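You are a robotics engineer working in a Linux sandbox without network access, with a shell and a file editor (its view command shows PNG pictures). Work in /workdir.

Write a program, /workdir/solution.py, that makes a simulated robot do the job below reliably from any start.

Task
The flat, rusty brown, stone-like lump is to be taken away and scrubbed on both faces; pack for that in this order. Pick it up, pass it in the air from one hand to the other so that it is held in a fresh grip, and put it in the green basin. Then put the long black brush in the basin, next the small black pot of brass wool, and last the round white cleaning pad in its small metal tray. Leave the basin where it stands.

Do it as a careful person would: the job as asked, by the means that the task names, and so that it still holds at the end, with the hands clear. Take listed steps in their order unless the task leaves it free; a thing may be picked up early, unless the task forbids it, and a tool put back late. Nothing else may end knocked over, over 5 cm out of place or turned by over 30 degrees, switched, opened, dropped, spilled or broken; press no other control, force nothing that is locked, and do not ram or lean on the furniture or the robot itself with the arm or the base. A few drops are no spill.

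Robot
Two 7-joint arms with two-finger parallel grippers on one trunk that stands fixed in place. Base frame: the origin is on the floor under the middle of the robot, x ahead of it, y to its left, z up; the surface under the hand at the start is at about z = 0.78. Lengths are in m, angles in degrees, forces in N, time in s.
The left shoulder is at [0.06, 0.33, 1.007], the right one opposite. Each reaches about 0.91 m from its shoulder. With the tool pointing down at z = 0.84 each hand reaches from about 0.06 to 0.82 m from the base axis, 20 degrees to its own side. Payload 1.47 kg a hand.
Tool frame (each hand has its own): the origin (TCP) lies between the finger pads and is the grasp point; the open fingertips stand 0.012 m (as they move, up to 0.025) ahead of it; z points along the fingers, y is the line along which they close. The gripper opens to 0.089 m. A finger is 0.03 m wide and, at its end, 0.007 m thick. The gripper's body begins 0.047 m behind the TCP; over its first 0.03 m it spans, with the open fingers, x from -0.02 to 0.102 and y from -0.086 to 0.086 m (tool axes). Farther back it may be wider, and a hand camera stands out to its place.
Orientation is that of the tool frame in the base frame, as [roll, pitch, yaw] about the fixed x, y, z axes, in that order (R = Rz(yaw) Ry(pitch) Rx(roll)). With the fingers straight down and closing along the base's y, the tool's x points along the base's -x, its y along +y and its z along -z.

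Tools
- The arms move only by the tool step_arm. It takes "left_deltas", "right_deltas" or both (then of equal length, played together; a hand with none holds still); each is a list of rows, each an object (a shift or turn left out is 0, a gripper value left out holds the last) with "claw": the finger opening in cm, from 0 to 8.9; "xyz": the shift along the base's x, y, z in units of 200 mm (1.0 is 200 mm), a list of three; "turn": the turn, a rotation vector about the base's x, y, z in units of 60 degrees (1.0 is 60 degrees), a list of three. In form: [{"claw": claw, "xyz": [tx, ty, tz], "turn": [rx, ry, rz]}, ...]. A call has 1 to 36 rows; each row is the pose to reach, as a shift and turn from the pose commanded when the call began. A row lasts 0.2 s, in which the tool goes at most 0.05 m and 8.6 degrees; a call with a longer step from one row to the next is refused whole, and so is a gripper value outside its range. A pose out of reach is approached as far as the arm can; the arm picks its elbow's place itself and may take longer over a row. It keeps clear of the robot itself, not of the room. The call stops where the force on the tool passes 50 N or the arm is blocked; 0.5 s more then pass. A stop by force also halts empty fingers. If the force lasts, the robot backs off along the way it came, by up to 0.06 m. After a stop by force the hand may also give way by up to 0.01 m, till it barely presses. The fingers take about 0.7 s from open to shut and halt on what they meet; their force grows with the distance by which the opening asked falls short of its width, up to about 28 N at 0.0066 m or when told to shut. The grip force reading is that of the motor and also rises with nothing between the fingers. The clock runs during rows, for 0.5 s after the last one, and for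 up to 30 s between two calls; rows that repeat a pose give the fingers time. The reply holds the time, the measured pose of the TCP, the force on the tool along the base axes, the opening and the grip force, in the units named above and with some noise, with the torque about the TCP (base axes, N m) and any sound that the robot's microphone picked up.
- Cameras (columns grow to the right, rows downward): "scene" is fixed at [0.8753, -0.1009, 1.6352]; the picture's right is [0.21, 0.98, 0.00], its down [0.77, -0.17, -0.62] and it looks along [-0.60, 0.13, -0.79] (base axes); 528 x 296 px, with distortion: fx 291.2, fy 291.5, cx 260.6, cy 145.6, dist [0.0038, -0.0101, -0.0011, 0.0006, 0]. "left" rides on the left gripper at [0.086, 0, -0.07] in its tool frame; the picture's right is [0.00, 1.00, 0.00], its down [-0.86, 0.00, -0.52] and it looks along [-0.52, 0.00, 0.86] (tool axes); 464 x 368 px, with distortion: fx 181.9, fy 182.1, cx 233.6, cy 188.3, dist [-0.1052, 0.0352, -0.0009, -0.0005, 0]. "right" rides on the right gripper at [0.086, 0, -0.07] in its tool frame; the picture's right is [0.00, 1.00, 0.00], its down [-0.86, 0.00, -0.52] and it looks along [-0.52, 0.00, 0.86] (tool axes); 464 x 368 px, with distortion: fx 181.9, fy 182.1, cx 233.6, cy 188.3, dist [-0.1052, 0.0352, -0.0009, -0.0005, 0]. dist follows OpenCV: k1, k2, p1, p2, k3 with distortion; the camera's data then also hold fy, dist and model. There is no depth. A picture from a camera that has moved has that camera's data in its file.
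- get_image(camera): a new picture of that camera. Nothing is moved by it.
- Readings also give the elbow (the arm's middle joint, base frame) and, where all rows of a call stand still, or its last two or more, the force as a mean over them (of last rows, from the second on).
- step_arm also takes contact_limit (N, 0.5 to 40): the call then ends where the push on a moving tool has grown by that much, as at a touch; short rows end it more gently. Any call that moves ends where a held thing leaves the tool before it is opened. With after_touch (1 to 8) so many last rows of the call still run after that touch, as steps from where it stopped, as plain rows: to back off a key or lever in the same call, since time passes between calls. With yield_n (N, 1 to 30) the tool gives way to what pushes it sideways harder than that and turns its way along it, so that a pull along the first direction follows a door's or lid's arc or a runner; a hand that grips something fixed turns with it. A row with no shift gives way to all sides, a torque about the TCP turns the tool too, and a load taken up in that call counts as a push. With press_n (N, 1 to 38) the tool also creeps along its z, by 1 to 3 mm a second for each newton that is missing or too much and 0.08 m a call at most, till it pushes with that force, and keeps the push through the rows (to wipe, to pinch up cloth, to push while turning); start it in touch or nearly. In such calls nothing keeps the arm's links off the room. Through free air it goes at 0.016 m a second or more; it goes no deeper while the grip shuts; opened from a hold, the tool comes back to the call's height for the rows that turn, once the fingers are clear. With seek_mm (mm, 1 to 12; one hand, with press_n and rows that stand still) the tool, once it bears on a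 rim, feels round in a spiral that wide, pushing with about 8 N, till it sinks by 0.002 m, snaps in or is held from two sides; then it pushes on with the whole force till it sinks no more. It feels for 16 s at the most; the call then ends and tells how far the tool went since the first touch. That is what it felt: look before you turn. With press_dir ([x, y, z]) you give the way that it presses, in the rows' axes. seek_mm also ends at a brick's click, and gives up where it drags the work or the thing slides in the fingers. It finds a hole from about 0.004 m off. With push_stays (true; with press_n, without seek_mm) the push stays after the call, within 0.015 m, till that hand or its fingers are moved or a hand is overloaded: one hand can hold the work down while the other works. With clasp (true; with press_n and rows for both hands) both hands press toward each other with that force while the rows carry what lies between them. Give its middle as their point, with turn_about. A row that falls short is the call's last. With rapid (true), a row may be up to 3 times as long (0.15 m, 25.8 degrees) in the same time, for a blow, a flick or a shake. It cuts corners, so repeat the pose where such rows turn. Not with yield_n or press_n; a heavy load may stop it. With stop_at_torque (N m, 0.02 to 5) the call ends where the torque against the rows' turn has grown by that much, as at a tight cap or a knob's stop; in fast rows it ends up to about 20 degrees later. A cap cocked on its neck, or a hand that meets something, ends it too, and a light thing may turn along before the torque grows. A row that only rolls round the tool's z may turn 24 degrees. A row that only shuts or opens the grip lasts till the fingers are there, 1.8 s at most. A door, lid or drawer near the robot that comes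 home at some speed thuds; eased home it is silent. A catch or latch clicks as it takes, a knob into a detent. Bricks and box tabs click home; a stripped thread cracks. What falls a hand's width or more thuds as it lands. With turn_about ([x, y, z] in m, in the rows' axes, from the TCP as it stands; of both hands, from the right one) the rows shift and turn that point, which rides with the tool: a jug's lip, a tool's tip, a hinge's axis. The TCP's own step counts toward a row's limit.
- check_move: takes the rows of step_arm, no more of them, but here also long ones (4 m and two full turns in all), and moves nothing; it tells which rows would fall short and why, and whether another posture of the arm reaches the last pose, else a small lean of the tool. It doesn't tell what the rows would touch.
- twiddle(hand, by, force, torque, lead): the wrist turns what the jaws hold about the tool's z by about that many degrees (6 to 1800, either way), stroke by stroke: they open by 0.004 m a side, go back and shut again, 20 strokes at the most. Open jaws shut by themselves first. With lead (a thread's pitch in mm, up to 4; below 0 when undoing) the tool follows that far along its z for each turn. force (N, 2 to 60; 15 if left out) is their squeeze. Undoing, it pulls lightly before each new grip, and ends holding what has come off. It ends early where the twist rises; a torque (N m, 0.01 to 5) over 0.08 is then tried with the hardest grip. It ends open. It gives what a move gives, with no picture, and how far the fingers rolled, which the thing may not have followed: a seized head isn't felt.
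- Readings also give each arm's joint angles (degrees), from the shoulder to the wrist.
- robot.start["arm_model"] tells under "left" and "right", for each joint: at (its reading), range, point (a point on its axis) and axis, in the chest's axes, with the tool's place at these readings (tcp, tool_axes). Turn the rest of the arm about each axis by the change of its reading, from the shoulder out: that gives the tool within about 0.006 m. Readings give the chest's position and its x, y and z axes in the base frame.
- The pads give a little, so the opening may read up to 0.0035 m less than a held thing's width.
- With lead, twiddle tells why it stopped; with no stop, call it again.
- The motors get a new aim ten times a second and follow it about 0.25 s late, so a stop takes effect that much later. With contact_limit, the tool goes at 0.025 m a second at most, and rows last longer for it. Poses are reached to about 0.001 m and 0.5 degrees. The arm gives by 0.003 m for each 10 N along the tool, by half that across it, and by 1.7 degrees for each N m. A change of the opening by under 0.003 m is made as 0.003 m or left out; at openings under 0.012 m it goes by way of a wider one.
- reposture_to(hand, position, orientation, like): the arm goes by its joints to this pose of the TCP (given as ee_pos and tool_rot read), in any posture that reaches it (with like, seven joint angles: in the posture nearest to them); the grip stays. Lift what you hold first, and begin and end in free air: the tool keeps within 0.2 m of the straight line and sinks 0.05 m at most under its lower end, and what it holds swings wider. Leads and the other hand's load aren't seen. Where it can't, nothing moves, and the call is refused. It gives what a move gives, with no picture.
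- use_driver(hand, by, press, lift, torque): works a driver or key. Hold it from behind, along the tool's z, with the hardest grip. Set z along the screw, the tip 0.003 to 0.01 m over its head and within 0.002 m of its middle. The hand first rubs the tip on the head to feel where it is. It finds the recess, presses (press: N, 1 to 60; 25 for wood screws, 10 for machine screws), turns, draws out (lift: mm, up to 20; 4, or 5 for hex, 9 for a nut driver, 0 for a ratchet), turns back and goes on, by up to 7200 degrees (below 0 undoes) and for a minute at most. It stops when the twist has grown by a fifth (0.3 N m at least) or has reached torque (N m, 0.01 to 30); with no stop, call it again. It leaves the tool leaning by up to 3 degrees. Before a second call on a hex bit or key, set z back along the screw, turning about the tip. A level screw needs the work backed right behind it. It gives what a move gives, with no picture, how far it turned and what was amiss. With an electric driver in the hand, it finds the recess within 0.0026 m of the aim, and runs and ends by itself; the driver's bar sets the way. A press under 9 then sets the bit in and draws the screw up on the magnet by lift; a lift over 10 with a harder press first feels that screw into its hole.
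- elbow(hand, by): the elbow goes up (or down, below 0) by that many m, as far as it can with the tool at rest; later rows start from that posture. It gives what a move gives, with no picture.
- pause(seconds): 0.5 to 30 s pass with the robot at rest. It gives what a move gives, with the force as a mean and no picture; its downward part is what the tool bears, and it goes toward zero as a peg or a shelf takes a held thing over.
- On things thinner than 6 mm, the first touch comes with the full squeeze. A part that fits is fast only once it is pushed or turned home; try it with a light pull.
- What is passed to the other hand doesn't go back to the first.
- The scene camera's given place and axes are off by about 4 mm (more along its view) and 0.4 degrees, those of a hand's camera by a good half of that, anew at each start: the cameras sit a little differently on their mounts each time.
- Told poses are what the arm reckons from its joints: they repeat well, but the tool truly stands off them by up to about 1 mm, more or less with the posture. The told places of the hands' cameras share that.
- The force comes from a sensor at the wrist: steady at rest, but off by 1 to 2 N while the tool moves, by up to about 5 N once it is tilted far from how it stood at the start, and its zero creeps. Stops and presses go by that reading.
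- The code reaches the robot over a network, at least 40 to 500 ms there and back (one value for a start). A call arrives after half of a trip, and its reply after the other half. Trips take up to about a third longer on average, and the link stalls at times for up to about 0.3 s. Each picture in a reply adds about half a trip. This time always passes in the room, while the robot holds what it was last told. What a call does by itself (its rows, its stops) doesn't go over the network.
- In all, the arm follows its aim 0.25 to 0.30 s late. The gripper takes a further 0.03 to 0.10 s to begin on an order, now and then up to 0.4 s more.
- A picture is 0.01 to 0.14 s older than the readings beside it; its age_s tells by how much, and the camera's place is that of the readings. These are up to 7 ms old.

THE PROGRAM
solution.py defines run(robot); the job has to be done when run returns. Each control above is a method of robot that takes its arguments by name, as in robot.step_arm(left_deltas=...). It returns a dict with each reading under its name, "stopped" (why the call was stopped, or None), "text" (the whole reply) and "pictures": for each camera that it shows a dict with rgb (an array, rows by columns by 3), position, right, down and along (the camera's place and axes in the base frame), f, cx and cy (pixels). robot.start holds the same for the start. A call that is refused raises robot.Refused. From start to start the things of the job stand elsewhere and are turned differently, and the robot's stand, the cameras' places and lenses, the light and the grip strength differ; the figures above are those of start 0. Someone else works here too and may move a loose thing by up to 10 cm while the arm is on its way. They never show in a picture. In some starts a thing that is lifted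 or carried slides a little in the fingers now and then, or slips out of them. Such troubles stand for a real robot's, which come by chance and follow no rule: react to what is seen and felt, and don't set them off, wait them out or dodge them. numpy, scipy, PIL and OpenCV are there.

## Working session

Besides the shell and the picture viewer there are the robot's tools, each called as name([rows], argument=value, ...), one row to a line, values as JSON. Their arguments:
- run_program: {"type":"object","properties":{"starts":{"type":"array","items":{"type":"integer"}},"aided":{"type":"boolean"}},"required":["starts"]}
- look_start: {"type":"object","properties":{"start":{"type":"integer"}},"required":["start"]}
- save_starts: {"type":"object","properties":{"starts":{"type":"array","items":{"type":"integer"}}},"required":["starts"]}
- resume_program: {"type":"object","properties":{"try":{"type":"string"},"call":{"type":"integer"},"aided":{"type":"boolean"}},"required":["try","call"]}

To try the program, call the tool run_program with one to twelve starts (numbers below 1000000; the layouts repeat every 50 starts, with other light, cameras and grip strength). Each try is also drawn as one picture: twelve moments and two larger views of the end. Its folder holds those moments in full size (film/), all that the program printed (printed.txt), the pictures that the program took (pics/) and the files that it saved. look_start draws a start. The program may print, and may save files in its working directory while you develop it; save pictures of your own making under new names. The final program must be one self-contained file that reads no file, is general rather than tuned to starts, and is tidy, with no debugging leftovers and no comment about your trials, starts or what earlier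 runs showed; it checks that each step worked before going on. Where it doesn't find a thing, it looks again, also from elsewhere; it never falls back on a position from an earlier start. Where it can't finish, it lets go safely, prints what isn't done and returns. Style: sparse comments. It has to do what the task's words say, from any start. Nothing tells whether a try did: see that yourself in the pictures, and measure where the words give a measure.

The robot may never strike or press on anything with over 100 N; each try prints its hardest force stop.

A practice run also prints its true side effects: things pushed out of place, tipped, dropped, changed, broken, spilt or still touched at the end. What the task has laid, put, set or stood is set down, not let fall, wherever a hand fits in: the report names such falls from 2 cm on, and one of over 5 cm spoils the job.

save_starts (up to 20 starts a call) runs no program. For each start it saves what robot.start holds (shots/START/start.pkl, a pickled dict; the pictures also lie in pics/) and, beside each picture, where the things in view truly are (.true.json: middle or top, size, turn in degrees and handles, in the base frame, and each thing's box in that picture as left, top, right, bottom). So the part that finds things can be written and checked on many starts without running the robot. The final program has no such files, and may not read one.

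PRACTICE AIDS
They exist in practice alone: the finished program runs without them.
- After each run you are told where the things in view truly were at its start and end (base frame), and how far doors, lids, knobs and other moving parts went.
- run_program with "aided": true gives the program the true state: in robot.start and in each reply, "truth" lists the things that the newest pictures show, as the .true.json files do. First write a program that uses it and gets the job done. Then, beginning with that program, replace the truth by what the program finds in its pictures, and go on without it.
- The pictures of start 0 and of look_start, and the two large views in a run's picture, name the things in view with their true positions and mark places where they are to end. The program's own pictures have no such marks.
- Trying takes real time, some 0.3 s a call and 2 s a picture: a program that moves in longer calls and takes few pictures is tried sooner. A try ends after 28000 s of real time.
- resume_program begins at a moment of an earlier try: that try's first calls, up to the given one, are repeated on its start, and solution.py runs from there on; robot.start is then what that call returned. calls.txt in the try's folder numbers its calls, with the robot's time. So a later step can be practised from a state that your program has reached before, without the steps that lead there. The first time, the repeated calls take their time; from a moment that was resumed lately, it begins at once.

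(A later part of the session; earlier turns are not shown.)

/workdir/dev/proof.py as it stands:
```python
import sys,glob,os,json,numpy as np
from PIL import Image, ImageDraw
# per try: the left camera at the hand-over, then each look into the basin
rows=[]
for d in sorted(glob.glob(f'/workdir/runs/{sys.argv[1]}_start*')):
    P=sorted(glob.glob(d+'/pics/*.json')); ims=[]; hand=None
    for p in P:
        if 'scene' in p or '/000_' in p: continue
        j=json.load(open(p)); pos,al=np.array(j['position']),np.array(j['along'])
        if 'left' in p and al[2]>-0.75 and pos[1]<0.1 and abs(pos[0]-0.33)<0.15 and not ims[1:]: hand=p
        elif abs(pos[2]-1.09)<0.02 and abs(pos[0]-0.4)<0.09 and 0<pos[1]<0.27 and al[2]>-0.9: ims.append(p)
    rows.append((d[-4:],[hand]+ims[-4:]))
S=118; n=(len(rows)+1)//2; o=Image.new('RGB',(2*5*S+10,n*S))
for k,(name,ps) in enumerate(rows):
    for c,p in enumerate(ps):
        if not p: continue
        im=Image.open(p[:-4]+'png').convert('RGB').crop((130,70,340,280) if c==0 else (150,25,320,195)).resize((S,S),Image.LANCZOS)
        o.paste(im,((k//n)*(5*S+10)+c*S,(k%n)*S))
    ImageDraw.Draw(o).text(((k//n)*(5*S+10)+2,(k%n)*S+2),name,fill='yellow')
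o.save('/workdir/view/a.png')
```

run_program(starts=[1072,1073,1074,1075,1076,1077,1078,1079,1082,1094,1104,1119])

```text
start 1072: the program ran to its end; ended at 247 s after 111 calls; force stops 0; side effects: none; picture: runs/070_start1072/film.png
truly, at the start (base frame, m): rusty scrap iron lump middle [0.323, -0.056, 0.792], turned -126.0 degrees; basin top [0.34, 0.18, 0.784], turned 90.0 degrees; flux brush middle [0.62, 0.035, 0.789], turned 94.0 degrees; brass wool tip cleaner middle [0.622, 0.184, 0.795], turned 37.0 degrees; alcohol pad middle [0.827, 0.182, 0.787], turned 123.0 degrees; basin middle [0.34, 0.18, 0.833], turned 90.0 degrees; soldering station middle [0.544, 0.43, 0.83], turned 90.0 degrees; soldering iron middle [0.573, 0.28, 0.825], turned -180.0 degrees; soldering iron stand middle [0.58, 0.28, 0.807], turned 90.0 degrees; soldering station switch middle [0.611, 0.394, 0.814], turned to -12.0 degrees (shut -12.0, open 12.0); lid middle [0.52, -0.02, 0.798], turned 90.0 degrees; insulating tape middle [0.5, -0.115, 0.789], turned 90.0 degrees; temperature dial middle [0.619, 0.448, 0.813], turned to 0.0 degrees (shut 0.0, open 270.0); solder reel middle [0.566, 0.077, 0.794], turned 70.0 degrees; tube neck board middle [0.535, -0.231, 0.789], turned 90.0 degrees
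truly, at the end (base frame, m): rusty scrap iron lump middle [0.34, 0.111, 0.796], turned -149.0 degrees; basin top [0.34, 0.177, 0.784], turned 90.0 degrees; flux brush middle [0.291, 0.18, 0.793], turned 81.0 degrees; brass wool tip cleaner middle [0.34, 0.225, 0.799], turned 57.0 degrees; alcohol pad middle [0.403, 0.188, 0.791], turned 113.0 degrees; cross screwdriver middle [0.23, -0.4, 0.795], turned 90.0 degrees; soldering station middle [0.544, 0.43, 0.83], turned 90.0 degrees; soldering station plug middle [0.52, 0.703, 0.88], turned 0.0 degrees; soldering station cord middle [0.514, 0.61, 0.794]; anode cap middle [0.545, -0.395, 0.787], turned 90.0 degrees; tube screw middle [0.57, -0.632, 0.837], turned 99.0 degrees; basin middle [0.34, 0.177, 0.833], turned 90.0 degrees; degaussing lead middle [0.599, -0.506, 0.8]; temperature dial middle [0.619, 0.448, 0.813], turned to 0.0 degrees (shut 0.0, open 270.0); soldering station switch middle [0.611, 0.394, 0.814], turned to -12.0 degrees (shut -12.0, open 12.0); soldering iron middle [0.573, 0.28, 0.825], turned -180.0 degrees
truly, parts that move: soldering station switch turns from -12 (shut) to 12 (open) degrees: -12 at the start, -12 to -12 on the way, -12 at the end; temperature dial turns from 0 (shut) to 270 (open) degrees: 0 at the start, 0 to 0 on the way, 0 at the end; lighter lever slides from 0 (shut) to 3 (open) mm: -0 at the start, -0 to -0 on the way, -0 at the end
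All four things are in the basin.

start 1073: the program ran to its end; ended at 268 s after 111 calls; force stops 0; side effects: none; picture: runs/070_start1073/film.png
truly, at the start (base frame, m): rusty scrap iron lump middle [0.34, -0.333, 0.792], turned -73.0 degrees; basin top [0.34, 0.08, 0.784], turned 90.0 degrees; flux brush middle [0.62, -0.065, 0.789], turned 94.0 degrees; brass wool tip cleaner middle [0.54, 0.08, 0.795], turned 90.0 degrees; alcohol pad middle [0.658, 0.061, 0.787], turned -64.0 degrees; lid middle [0.52, -0.12, 0.798], turned 90.0 degrees; insulating tape middle [0.5, -0.215, 0.789], turned 90.0 degrees; basin middle [0.34, 0.08, 0.833], turned 90.0 degrees; solder reel middle [0.566, -0.022, 0.794], turned 70.0 degrees; tube neck board middle [0.535, -0.331, 0.789], turned 90.0 degrees; soldering iron middle [0.573, 0.18, 0.825], turned -180.0 degrees
truly, at the end (base frame, m): rusty scrap iron lump middle [0.342, 0.035, 0.796], turned -143.0 degrees; basin top [0.34, 0.08, 0.784], turned 90.0 degrees; flux brush middle [0.283, 0.082, 0.793], turned 88.0 degrees; brass wool tip cleaner middle [0.338, 0.13, 0.799], turned 38.0 degrees; alcohol pad middle [0.408, 0.094, 0.791], turned 154.0 degrees; soldering station plug middle [0.52, 0.603, 0.88], turned 0.0 degrees; cross screwdriver middle [0.23, -0.5, 0.795], turned 90.0 degrees; soldering station cord middle [0.514, 0.51, 0.794]; soldering station middle [0.544, 0.33, 0.83], turned 90.0 degrees; anode cap middle [0.545, -0.495, 0.787], turned 90.0 degrees; tube neck board middle [0.535, -0.331, 0.789], turned 90.0 degrees; temperature dial middle [0.618, 0.348, 0.813], turned to 0.0 degrees (shut 0.0, open 270.0); bench power supply plug middle [0.68, 0.603, 0.88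], turned 0.0 degrees; insulating tape middle [0.5, -0.215, 0.789], turned 90.0 degrees; soldering station switch middle [0.611, 0.294, 0.814], turned to -12.0 degrees (shut -12.0, open 12.0)
truly, parts that move: temperature dial turns from 0 (shut) to 270 (open) degrees: 0 at the start, 0 to 0 on the way, 0 at the end; soldering station switch turns from -12 (shut) to 12 (open) degrees: -12 at the start, -12 to -12 on the way, -12 at the end
All four things are in the basin.

start 1074: the program ran to its end; ended at 264 s after 119 calls; force stops 0; side effects: none; picture: runs/070_start1074/film.png
truly, at the start (base frame, m): rusty scrap iron lump middle [0.37, -0.326, 0.792], turned 45.0 degrees; basin top [0.34, 0.13, 0.784], turned 90.0 degrees; flux brush middle [0.62, -0.015, 0.789], turned 94.0 degrees; brass wool tip cleaner middle [0.54, 0.13, 0.795], turned 90.0 degrees; alcohol pad middle [0.652, 0.123, 0.787], turned 97.0 degrees; insulating tape middle [0.5, -0.165, 0.789], turned 90.0 degrees; lid middle [0.52, -0.07, 0.798], turned 90.0 degrees; rosin tin middle [0.52, -0.07, 0.79], turned 90.0 degrees; tube neck board middle [0.535, -0.281, 0.789], turned 90.0 degrees; basin middle [0.34, 0.13, 0.833], turned 90.0 degrees; solder reel middle [0.566, 0.027, 0.794], turned 70.0 degrees; thick cable offcut middle [0.678, -0.142, 0.784]
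truly, at the end (base frame, m): rusty scrap iron lump middle [0.34, 0.08, 0.796], turned 32.0 degrees; basin top [0.34, 0.13, 0.784], turned 90.0 degrees; flux brush middle [0.288, 0.138, 0.793], turned 84.0 degrees; brass wool tip cleaner middle [0.339, 0.18, 0.799], turned 103.0 degrees; alcohol pad middle [0.405, 0.141, 0.791], turned -59.0 degrees; cross screwdriver middle [0.23, -0.45, 0.795], turned 90.0 degrees; soldering station middle [0.544, 0.38, 0.83], turned 90.0 degrees; soldering station cord middle [0.514, 0.56, 0.794]; anode cap middle [0.545, -0.445, 0.787], turned 90.0 degrees; degaussing lead middle [0.599, -0.556, 0.8]; tube screw middle [0.57, -0.682, 0.837], turned 99.0 degrees; tube neck board middle [0.535, -0.281, 0.789], turned 90.0 degrees; basin middle [0.34, 0.13, 0.833], turned 90.0 degrees
truly, parts that move: soldering station switch turns from -12 (shut) to 12 (open) degrees: -12 at the start, -12 to -12 on the way, -12 at the end; temperature dial turns from 0 (shut) to 270 (open) degrees: 0 at the start, 0 to 0 on the way, 0 at the end
All four things are in the basin.

start 1075: the program ran to its end; ended at 260 s after 113 calls; force stops 0; side effects: none; picture: runs/070_start1075/film.png
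truly, at the start (base frame, m): rusty scrap iron lump middle [0.315, -0.165, 0.792], turned -173.0 degrees; basin top [0.34, 0.08, 0.784], turned 90.0 degrees; flux brush middle [0.62, -0.065, 0.789], turned 94.0 degrees; brass wool tip cleaner middle [0.54, 0.08, 0.795], turned 90.0 degrees; alcohol pad middle [0.625, 0.09, 0.787], turned 90.0 degrees; basin middle [0.34, 0.08, 0.833], turned 90.0 degrees; soldering iron middle [0.573, 0.18, 0.825], turned -180.0 degrees; soldering station middle [0.544, 0.33, 0.83], turned 90.0 degrees; lid middle [0.52, -0.12, 0.798], turned 90.0 degrees; insulating tape middle [0.5, -0.215, 0.789], turned 90.0 degrees; soldering iron stand middle [0.58, 0.18, 0.807], turned 90.0 degrees; rosin tin middle [0.52, -0.12, 0.79], turned 90.0 degrees; solder reel middle [0.566, -0.022, 0.794], turned 70.0 degrees; soldering station switch middle [0.611, 0.294, 0.814], turned to -12.0 degrees (shut -12.0, open 12.0); tube neck board middle [0.535, -0.331, 0.789], turned 90.0 degrees; temperature dial middle [0.618, 0.348, 0.813], turned to 0.0 degrees (shut 0.0, open 270.0)
truly, at the end (base frame, m): rusty scrap iron lump middle [0.34, 0.03, 0.796], turned 34.0 degrees; basin top [0.34, 0.08, 0.784], turned 90.0 degrees; flux brush middle [0.292, 0.086, 0.793], turned 78.0 degrees; brass wool tip cleaner middle [0.346, 0.131, 0.799], turned 48.0 degrees; alcohol pad middle [0.407, 0.086, 0.791], turned -32.0 degrees; cross screwdriver middle [0.23, -0.5, 0.795], turned 90.0 degrees; soldering station plug middle [0.52, 0.603, 0.88], turned 0.0 degrees; soldering station cord middle [0.514, 0.51, 0.794]; soldering station middle [0.544, 0.33, 0.83], turned 90.0 degrees; anode cap middle [0.545, -0.495, 0.787], turned 90.0 degrees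; tube neck board middle [0.535, -0.331, 0.789], turned 90.0 degrees; temperature dial middle [0.618, 0.348, 0.813], turned to 0.0 degrees (shut 0.0, open 270.0); bench power supply plug middle [0.68, 0.603, 0.88], turned 0.0 degrees; insulating tape middle [0.5, -0.215, 0.789], turned 90.0 degrees; soldering station switch middle [0.611, 0.294, 0.814], turned to -12.0 degrees (shut -12.0, open 12.0)
truly, parts that move: soldering station switch turns from -12 (shut) to 12 (open) degrees: -12 at the start, -12 to -12 on the way, -12 at the end; temperature dial turns from 0 (shut) to 270 (open) degrees: 0 at the start, 0 to 0 on the way, 0 at the end
All four things are in the basin.

start 1076: the program ran to its end; ended at 265 s after 112 calls; force stops 0; side effects: none; picture: runs/070_start1076/film.png
truly, at the start (base frame, m): rusty scrap iron lump middle [0.294, -0.158, 0.792], turned 176.0 degrees; basin top [0.34, 0.13, 0.784], turned 90.0 degrees; flux brush middle [0.62, -0.015, 0.789], turned 94.0 degrees; brass wool tip cleaner middle [0.54, 0.13, 0.795], turned 90.0 degrees; alcohol pad middle [0.631, 0.145, 0.787], turned 100.0 degrees; lid middle [0.52, -0.07, 0.798], turned 90.0 degrees; insulating tape middle [0.5, -0.165, 0.789], turned 90.0 degrees; rosin tin middle [0.52, -0.07, 0.79], turned 90.0 degrees; basin middle [0.34, 0.13, 0.833], turned 90.0 degrees; solder reel middle [0.566, 0.028, 0.794], turned 70.0 degrees; tube neck board middle [0.535, -0.281, 0.789], turned 90.0 degrees; soldering iron middle [0.573, 0.23, 0.825], turned -180.0 degrees; soldering station middle [0.544, 0.38, 0.83], turned 90.0 degrees; thick cable offcut middle [0.678, -0.142, 0.784]; capacitor discharger middle [0.677, -0.019, 0.787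], turned 102.0 degrees
truly, at the end (base frame, m): rusty scrap iron lump middle [0.341, 0.078, 0.796], turned 35.0 degrees; basin top [0.34, 0.13, 0.784], turned 90.0 degrees; flux brush middle [0.286, 0.135, 0.793], turned 85.0 degrees; brass wool tip cleaner middle [0.338, 0.179, 0.799], turned 43.0 degrees; alcohol pad middle [0.409, 0.141, 0.791], turned -5.0 degrees; cross screwdriver middle [0.23, -0.45, 0.795], turned 90.0 degrees; soldering station plug middle [0.52, 0.653, 0.88], turned 0.0 degrees; soldering station middle [0.544, 0.38, 0.83], turned 90.0 degrees; soldering station cord middle [0.514, 0.56, 0.794]; anode cap middle [0.545, -0.445, 0.787], turned 90.0 degrees; temperature dial middle [0.618, 0.398, 0.813], turned to 0.0 degrees (shut 0.0, open 270.0); tube neck board middle [0.535, -0.281, 0.789], turned 90.0 degrees; basin middle [0.34, 0.13, 0.833], turned 90.0 degrees
truly, parts that move: temperature dial turns from 0 (shut) to 270 (open) degrees: 0 at the start, 0 to 0 on the way, 0 at the end; soldering station switch turns from -12 (shut) to 12 (open) degrees: -12 at the start, -12 to -12 on the way, -12 at the end
All four things are in the basin.

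start 1077: the program ran to its end; ended at 330 s after 146 calls; force stops 0; side effects: none; picture: runs/070_start1077/film.png
truly, at the start (base frame, m): rusty scrap iron lump middle [0.343, -0.152, 0.792], turned 4.0 degrees; basin top [0.39, 0.13, 0.784], turned 90.0 degrees; flux brush middle [0.67, -0.015, 0.789], turned 94.0 degrees; brass wool tip cleaner middle [0.485, -0.085, 0.795], turned -85.0 degrees; alcohol pad middle [0.653, 0.129, 0.787], turned -142.0 degrees; basin middle [0.39, 0.13, 0.833], turned 90.0 degrees
truly, at the end (base frame, m): rusty scrap iron lump middle [0.393, 0.085, 0.796], turned -144.0 degrees; basin top [0.39, 0.13, 0.784], turned 90.0 degrees; flux brush middle [0.334, 0.131, 0.793], turned 89.0 degrees; brass wool tip cleaner middle [0.389, 0.179, 0.799], turned -85.0 degrees; alcohol pad middle [0.461, 0.141, 0.791], turned 87.0 degrees; cross screwdriver middle [0.28, -0.45, 0.795], turned 90.0 degrees; soldering station plug middle [0.57, 0.653, 0.88], turned 0.0 degrees; soldering station middle [0.594, 0.38, 0.83], turned 90.0 degrees; soldering station cord middle [0.564, 0.56, 0.794]; basin middle [0.39, 0.13, 0.833], turned 90.0 degrees; tube neck board middle [0.585, -0.281, 0.789], turned 90.0 degrees
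truly, parts that move: soldering station switch turns from -12 (shut) to 12 (open) degrees: -12 at the start, -12 to -12 on the way, -12 at the end; temperature dial turns from 0 (shut) to 270 (open) degrees: 0 at the start, 0 to 0 on the way, 0 at the end
the rusty lump slipped from the right hand; fetching it again
the rusty lump slipped from the right hand; fetching it again
All four things are in the basin.

start 1078: the program ran to its end; ended at 302 s after 127 calls; force stops 0; side effects: none; picture: runs/070_start1078/film.png
truly, at the start (base frame, m): rusty scrap iron lump middle [0.415, -0.209, 0.792], turned 13.0 degrees; basin top [0.39, 0.18, 0.784], turned 90.0 degrees; flux brush middle [0.67, 0.035, 0.789], turned 94.0 degrees; brass wool tip cleaner middle [0.59, 0.18, 0.795], turned 90.0 degrees; alcohol pad middle [0.709, 0.177, 0.787], turned -145.0 degrees; basin middle [0.39, 0.18, 0.833], turned 90.0 degrees; soldering iron middle [0.623, 0.28, 0.825], turned -180.0 degrees; soldering station middle [0.594, 0.43, 0.83], turned 90.0 degrees; solder reel middle [0.616, 0.078, 0.794], turned 70.0 degrees; soldering iron stand middle [0.63, 0.28, 0.807], turned 90.0 degrees; insulating tape middle [0.55, -0.115, 0.789], turned 90.0 degrees; lid middle [0.57, -0.02, 0.798], turned 90.0 degrees
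truly, at the end (base frame, m): rusty scrap iron lump middle [0.394, 0.132, 0.796], turned -138.0 degrees; basin top [0.39, 0.18, 0.784], turned 90.0 degrees; flux brush middle [0.338, 0.185, 0.793], turned 86.0 degrees; brass wool tip cleaner middle [0.387, 0.229, 0.799], turned 69.0 degrees; alcohol pad middle [0.455, 0.192, 0.791], turned 61.0 degrees; cross screwdriver middle [0.28, -0.4, 0.795], turned 90.0 degrees; soldering station middle [0.594, 0.43, 0.83], turned 90.0 degrees; soldering station plug middle [0.57, 0.703, 0.88], turned 0.0 degrees; basin middle [0.39, 0.18, 0.833], turned 90.0 degrees; soldering station cord middle [0.564, 0.61, 0.794]; anode cap middle [0.595, -0.395, 0.787], turned 90.0 degrees; tube screw middle [0.621, -0.632, 0.837], turned 99.0 degrees; degaussing lead middle [0.649, -0.506, 0.8]
truly, parts that move: soldering station switch turns from -12 (shut) to 12 (open) degrees: -12 at the start, -12 to -12 on the way, -12 at the end; temperature dial turns from 0 (shut) to 270 (open) degrees: 0 at the start, 0 to 0 on the way, 0 at the end
the pot of brass wool slipped from the left hand; fetching it again
All four things are in the basin.

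start 1079: the program ran to its end; ended at 270 s after 111 calls; force stops 0; side effects: none; picture: runs/070_start1079/film.png
truly, at the start (base frame, m): rusty scrap iron lump middle [0.382, -0.211, 0.792], turned -86.0 degrees; basin top [0.34, 0.08, 0.784], turned 90.0 degrees; flux brush middle [0.62, -0.065, 0.789], turned 94.0 degrees; brass wool tip cleaner middle [0.54, 0.08, 0.795], turned 90.0 degrees; alcohol pad middle [0.648, 0.093, 0.787], turned -124.0 degrees; basin middle [0.34, 0.08, 0.833], turned 90.0 degrees; lid middle [0.52, -0.12, 0.798], turned 90.0 degrees; insulating tape middle [0.5, -0.215, 0.789], turned 90.0 degrees; rosin tin middle [0.52, -0.12, 0.79], turned 90.0 degrees; soldering station middle [0.544, 0.33, 0.83], turned 90.0 degrees; solder reel middle [0.566, -0.022, 0.794], turned 70.0 degrees; soldering iron middle [0.573, 0.18, 0.825], turned -180.0 degrees
truly, at the end (base frame, m): rusty scrap iron lump middle [0.342, 0.035, 0.796], turned -142.0 degrees; basin top [0.34, 0.08, 0.784], turned 90.0 degrees; flux brush middle [0.285, 0.081, 0.793], turned 89.0 degrees; brass wool tip cleaner middle [0.337, 0.129, 0.799], turned 36.0 degrees; alcohol pad middle [0.407, 0.093, 0.791], turned 114.0 degrees; soldering station plug middle [0.52, 0.603, 0.88], turned 0.0 degrees; cross screwdriver middle [0.23, -0.5, 0.795], turned 90.0 degrees; soldering station cord middle [0.514, 0.51, 0.794]; soldering station middle [0.544, 0.33, 0.83], turned 90.0 degrees; anode cap middle [0.545, -0.495, 0.787], turned 90.0 degrees; tube neck board middle [0.535, -0.331, 0.789], turned 90.0 degrees; temperature dial middle [0.618, 0.348, 0.813], turned to 0.0 degrees (shut 0.0, open 270.0); degaussing lead middle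 [0.599, -0.606, 0.8]; bench power supply plug middle [0.68, 0.603, 0.88], turned 0.0 degrees; insulating tape middle [0.5, -0.215, 0.789], turned 90.0 degrees; soldering station switch middle [0.611, 0.294, 0.814], turned to -12.0 degrees (shut -12.0, open 12.0)
truly, parts that move: temperature dial turns from 0 (shut) to 270 (open) degrees: 0 at the start, 0 to 0 on the way, 0 at the end; soldering station switch turns from -12 (shut) to 12 (open) degrees: -12 at the start, -12 to -12 on the way, -12 at the end
All four things are in the basin.

start 1082: the program ran to its end; ended at 370 s after 136 calls; force stops 0; side effects: none; picture: runs/070_start1082/film.png
truly, at the start (base frame, m): rusty scrap iron lump middle [0.348, -0.112, 0.792], turned -93.0 degrees; basin top [0.39, 0.18, 0.784], turned 90.0 degrees; flux brush middle [0.67, 0.035, 0.789], turned 94.0 degrees; brass wool tip cleaner middle [0.651, 0.182, 0.795], turned -44.0 degrees; alcohol pad middle [0.908, 0.274, 0.787], turned 90.0 degrees; basin middle [0.39, 0.18, 0.833], turned 90.0 degrees; lid middle [0.57, -0.02, 0.798], turned 90.0 degrees; insulating tape middle [0.55, -0.115, 0.789], turned 90.0 degrees; soldering station middle [0.594, 0.43, 0.83], turned 90.0 degrees; solder reel middle [0.616, 0.077, 0.794], turned 70.0 degrees; tube neck board middle [0.585, -0.231, 0.789], turned 90.0 degrees; soldering iron middle [0.623, 0.28, 0.825], turned -180.0 degrees; soldering iron stand middle [0.63, 0.28, 0.807], turned 90.0 degrees
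truly, at the end (base frame, m): rusty scrap iron lump middle [0.394, 0.132, 0.796], turned -143.0 degrees; basin top [0.39, 0.18, 0.784], turned 90.0 degrees; flux brush middle [0.337, 0.183, 0.793], turned 85.0 degrees; brass wool tip cleaner middle [0.39, 0.227, 0.799], turned -18.0 degrees; alcohol pad middle [0.462, 0.189, 0.791], turned 174.0 degrees; cross screwdriver middle [0.28, -0.4, 0.795], turned 90.0 degrees; soldering station middle [0.594, 0.43, 0.83], turned 90.0 degrees; soldering station plug middle [0.57, 0.703, 0.88], turned 0.0 degrees; basin middle [0.39, 0.18, 0.833], turned 90.0 degrees; soldering station cord middle [0.564, 0.61, 0.794]; anode cap middle [0.595, -0.395, 0.787], turned 90.0 degrees; degaussing lead middle [0.649, -0.506, 0.8]
truly, parts that move: temperature dial turns from 0 (shut) to 270 (open) degrees: 0 at the start, 0 to 0 on the way, 0 at the end; lighter lever slides from 0 (shut) to 3 (open) mm: -0 at the start, -0 to -0 on the way, -0 at the end; soldering station switch turns from -12 (shut) to 12 (open) degrees: -12 at the start, -12 to -12 on the way, -12 at the end; bench power supply switch turns from -12 (shut) to 12 (open) degrees: -12 at the start, -12 to -12 on the way, -12 at the end; fume fan switch turns from -12 (shut) to 12 (open) degrees: -12 at the start, -12 to -12 on the way, -12 at the end
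the cleaning pad slipped from the left hand; fetching it again
All four things are in the basin.

start 1094: the program ran to its end; ended at 335 s after 134 calls; force stops 0; side effects: none; picture: runs/070_start1094/film.png
truly, at the start (base frame, m): rusty scrap iron lump middle [0.425, -0.091, 0.792], turned 86.0 degrees; basin top [0.39, 0.13, 0.784], turned 90.0 degrees; flux brush middle [0.67, -0.015, 0.789], turned 94.0 degrees; brass wool tip cleaner middle [0.655, 0.139, 0.795], turned 23.0 degrees; alcohol pad middle [0.914, 0.135, 0.787], turned -3.0 degrees; basin middle [0.39, 0.13, 0.833], turned 90.0 degrees; lid middle [0.57, -0.07, 0.798], turned 90.0 degrees; insulating tape middle [0.55, -0.165, 0.789], turned 90.0 degrees; rosin tin middle [0.57, -0.07, 0.79], turned 90.0 degrees
truly, at the end (base frame, m): rusty scrap iron lump middle [0.389, 0.08, 0.796], turned 29.0 degrees; basin top [0.39, 0.13, 0.784], turned 90.0 degrees; flux brush middle [0.337, 0.141, 0.793], turned 79.0 degrees; brass wool tip cleaner middle [0.386, 0.181, 0.799], turned 52.0 degrees; alcohol pad middle [0.459, 0.144, 0.791], turned -102.0 degrees; cross screwdriver middle [0.28, -0.45, 0.795], turned 90.0 degrees; soldering station plug middle [0.57, 0.653, 0.88], turned 0.0 degrees; soldering station middle [0.594, 0.38, 0.83], turned 90.0 degrees; soldering station cord middle [0.564, 0.56, 0.794]; anode cap middle [0.595, -0.445, 0.787], turned 90.0 degrees; basin middle [0.39, 0.13, 0.833], turned 90.0 degrees; tube neck board middle [0.585, -0.281, 0.789], turned 90.0 degrees
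truly, parts that move: temperature dial turns from 0 (shut) to 270 (open) degrees: 0 at the start, 0 to 0 on the way, 0 at the end; soldering station switch turns from -12 (shut) to 12 (open) degrees: -12 at the start, -12 to -12 on the way, -12 at the end; lighter lever slides from 0 (shut) to 3 (open) mm: -0 at the start, -0 to -0 on the way, -0 at the end
All four things are in the basin.

start 1104: the program ran to its end; ended at 345 s after 135 calls; force stops 0; side effects: none; picture: runs/070_start1104/film.png
truly, at the start (base frame, m): rusty scrap iron lump middle [0.367, -0.123, 0.792], turned -6.0 degrees; basin top [0.34, 0.13, 0.784], turned 90.0 degrees; flux brush middle [0.836, 0.128, 0.789], turned 64.0 degrees; brass wool tip cleaner middle [0.54, 0.13, 0.795], turned 90.0 degrees; alcohol pad middle [0.66, 0.107, 0.787], turned -145.0 degrees; basin middle [0.34, 0.13, 0.833], turned 90.0 degrees; soldering iron middle [0.573, 0.23, 0.825], turned -180.0 degrees; soldering station middle [0.544, 0.38, 0.83], turned 90.0 degrees; soldering iron stand middle [0.58, 0.23, 0.807], turned 90.0 degrees; soldering station switch middle [0.611, 0.344, 0.814], turned to -12.0 degrees (shut -12.0, open 12.0); solder reel middle [0.566, 0.028, 0.794], turned 70.0 degrees; lid middle [0.52, -0.07, 0.798], turned 90.0 degrees; temperature dial middle [0.618, 0.398, 0.813], turned to 0.0 degrees (shut 0.0, open 270.0); rosin tin middle [0.52, -0.07, 0.79], turned 90.0 degrees; insulating tape middle [0.5, -0.165, 0.789], turned 90.0 degrees
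truly, at the end (base frame, m): rusty scrap iron lump middle [0.344, 0.086, 0.796], turned -142.0 degrees; basin top [0.34, 0.13, 0.784], turned 90.0 degrees; flux brush middle [0.289, 0.136, 0.793], turned 84.0 degrees; brass wool tip cleaner middle [0.339, 0.177, 0.799], turned 75.0 degrees; alcohol pad middle [0.408, 0.144, 0.791], turned 69.0 degrees; cross screwdriver middle [0.23, -0.45, 0.795], turned 90.0 degrees; soldering station plug middle [0.52, 0.653, 0.88], turned 0.0 degrees; soldering station middle [0.544, 0.38, 0.83], turned 90.0 degrees; soldering station cord middle [0.514, 0.56, 0.794]; anode cap middle [0.545, -0.445, 0.787], turned 90.0 degrees; temperature dial middle [0.618, 0.398, 0.813], turned to 0.0 degrees (shut 0.0, open 270.0); tube neck board middle [0.535, -0.281, 0.789], turned 90.0 degrees; soldering station switch middle [0.611, 0.344, 0.814], turned to -12.0 degrees (shut -12.0, open 12.0); basin middle [0.34, 0.13, 0.833], turned 90.0 degrees
truly, parts that move: soldering station switch turns from -12 (shut) to 12 (open) degrees: -12 at the start, -12 to -12 on the way, -12 at the end; temperature dial turns from 0 (shut) to 270 (open) degrees: 0 at the start, 0 to 0 on the way, 0 at the end; lighter lever slides from 0 (shut) to 3 (open) mm: -0 at the start, -0 to -0 on the way, -0 at the end
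All four things are in the basin.

start 1119: the program ran to its end; ended at 472 s after 202 calls; force stops 0; side effects: none; picture: runs/070_start1119/film.png
truly, at the start (base frame, m): rusty scrap iron lump middle [0.287, -0.169, 0.792], turned -171.0 degrees; basin top [0.39, 0.18, 0.784], turned 90.0 degrees; flux brush middle [0.67, 0.035, 0.789], turned 94.0 degrees; brass wool tip cleaner middle [0.621, 0.189, 0.795], turned -106.0 degrees; alcohol pad middle [0.913, 0.188, 0.787], turned 13.0 degrees; basin middle [0.39, 0.18, 0.833], turned 90.0 degrees; insulating tape middle [0.55, -0.115, 0.789], turned 90.0 degrees; lid middle [0.57, -0.02, 0.798], turned 90.0 degrees; rosin tin middle [0.57, -0.02, 0.79], turned 90.0 degrees; tube neck board middle [0.585, -0.231, 0.789], turned 90.0 degrees
truly, at the end (base frame, m): rusty scrap iron lump middle [0.388, 0.125, 0.796], turned 34.0 degrees; basin top [0.39, 0.18, 0.784], turned 90.0 degrees; flux brush middle [0.333, 0.183, 0.793], turned 85.0 degrees; brass wool tip cleaner middle [0.386, 0.23, 0.799], turned -86.0 degrees; alcohol pad middle [0.459, 0.194, 0.791], turned -129.0 degrees; cross screwdriver middle [0.28, -0.4, 0.795], turned 90.0 degrees; soldering station middle [0.594, 0.43, 0.83], turned 90.0 degrees; soldering station plug middle [0.57, 0.703, 0.88], turned 0.0 degrees; basin middle [0.39, 0.18, 0.833], turned 90.0 degrees; soldering station cord middle [0.564, 0.61, 0.794]; anode cap middle [0.595, -0.395, 0.787], turned 90.0 degrees; degaussing lead middle [0.649, -0.506, 0.8]
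truly, parts that move: soldering station switch turns from -12 (shut) to 12 (open) degrees: -12 at the start, -12 to -12 on the way, -12 at the end; temperature dial turns from 0 (shut) to 270 (open) degrees: 0 at the start, 0 to 0 on the way, 0 at the end; lighter lever slides from 0 (shut) to 3 (open) mm: -0 at the start, -0 to -0 on the way, -0 at the end
the rusty lump slipped from the right hand; fetching it again
the rusty lump slipped from the right hand; fetching it again
the cleaning pad slipped from the left hand; fetching it again
the cleaning pad slipped from the left hand; fetching it again
All four things are in the basin.
```

```bash
cd /workdir/dev; python proof.py 070
```

```text
(no output)
```

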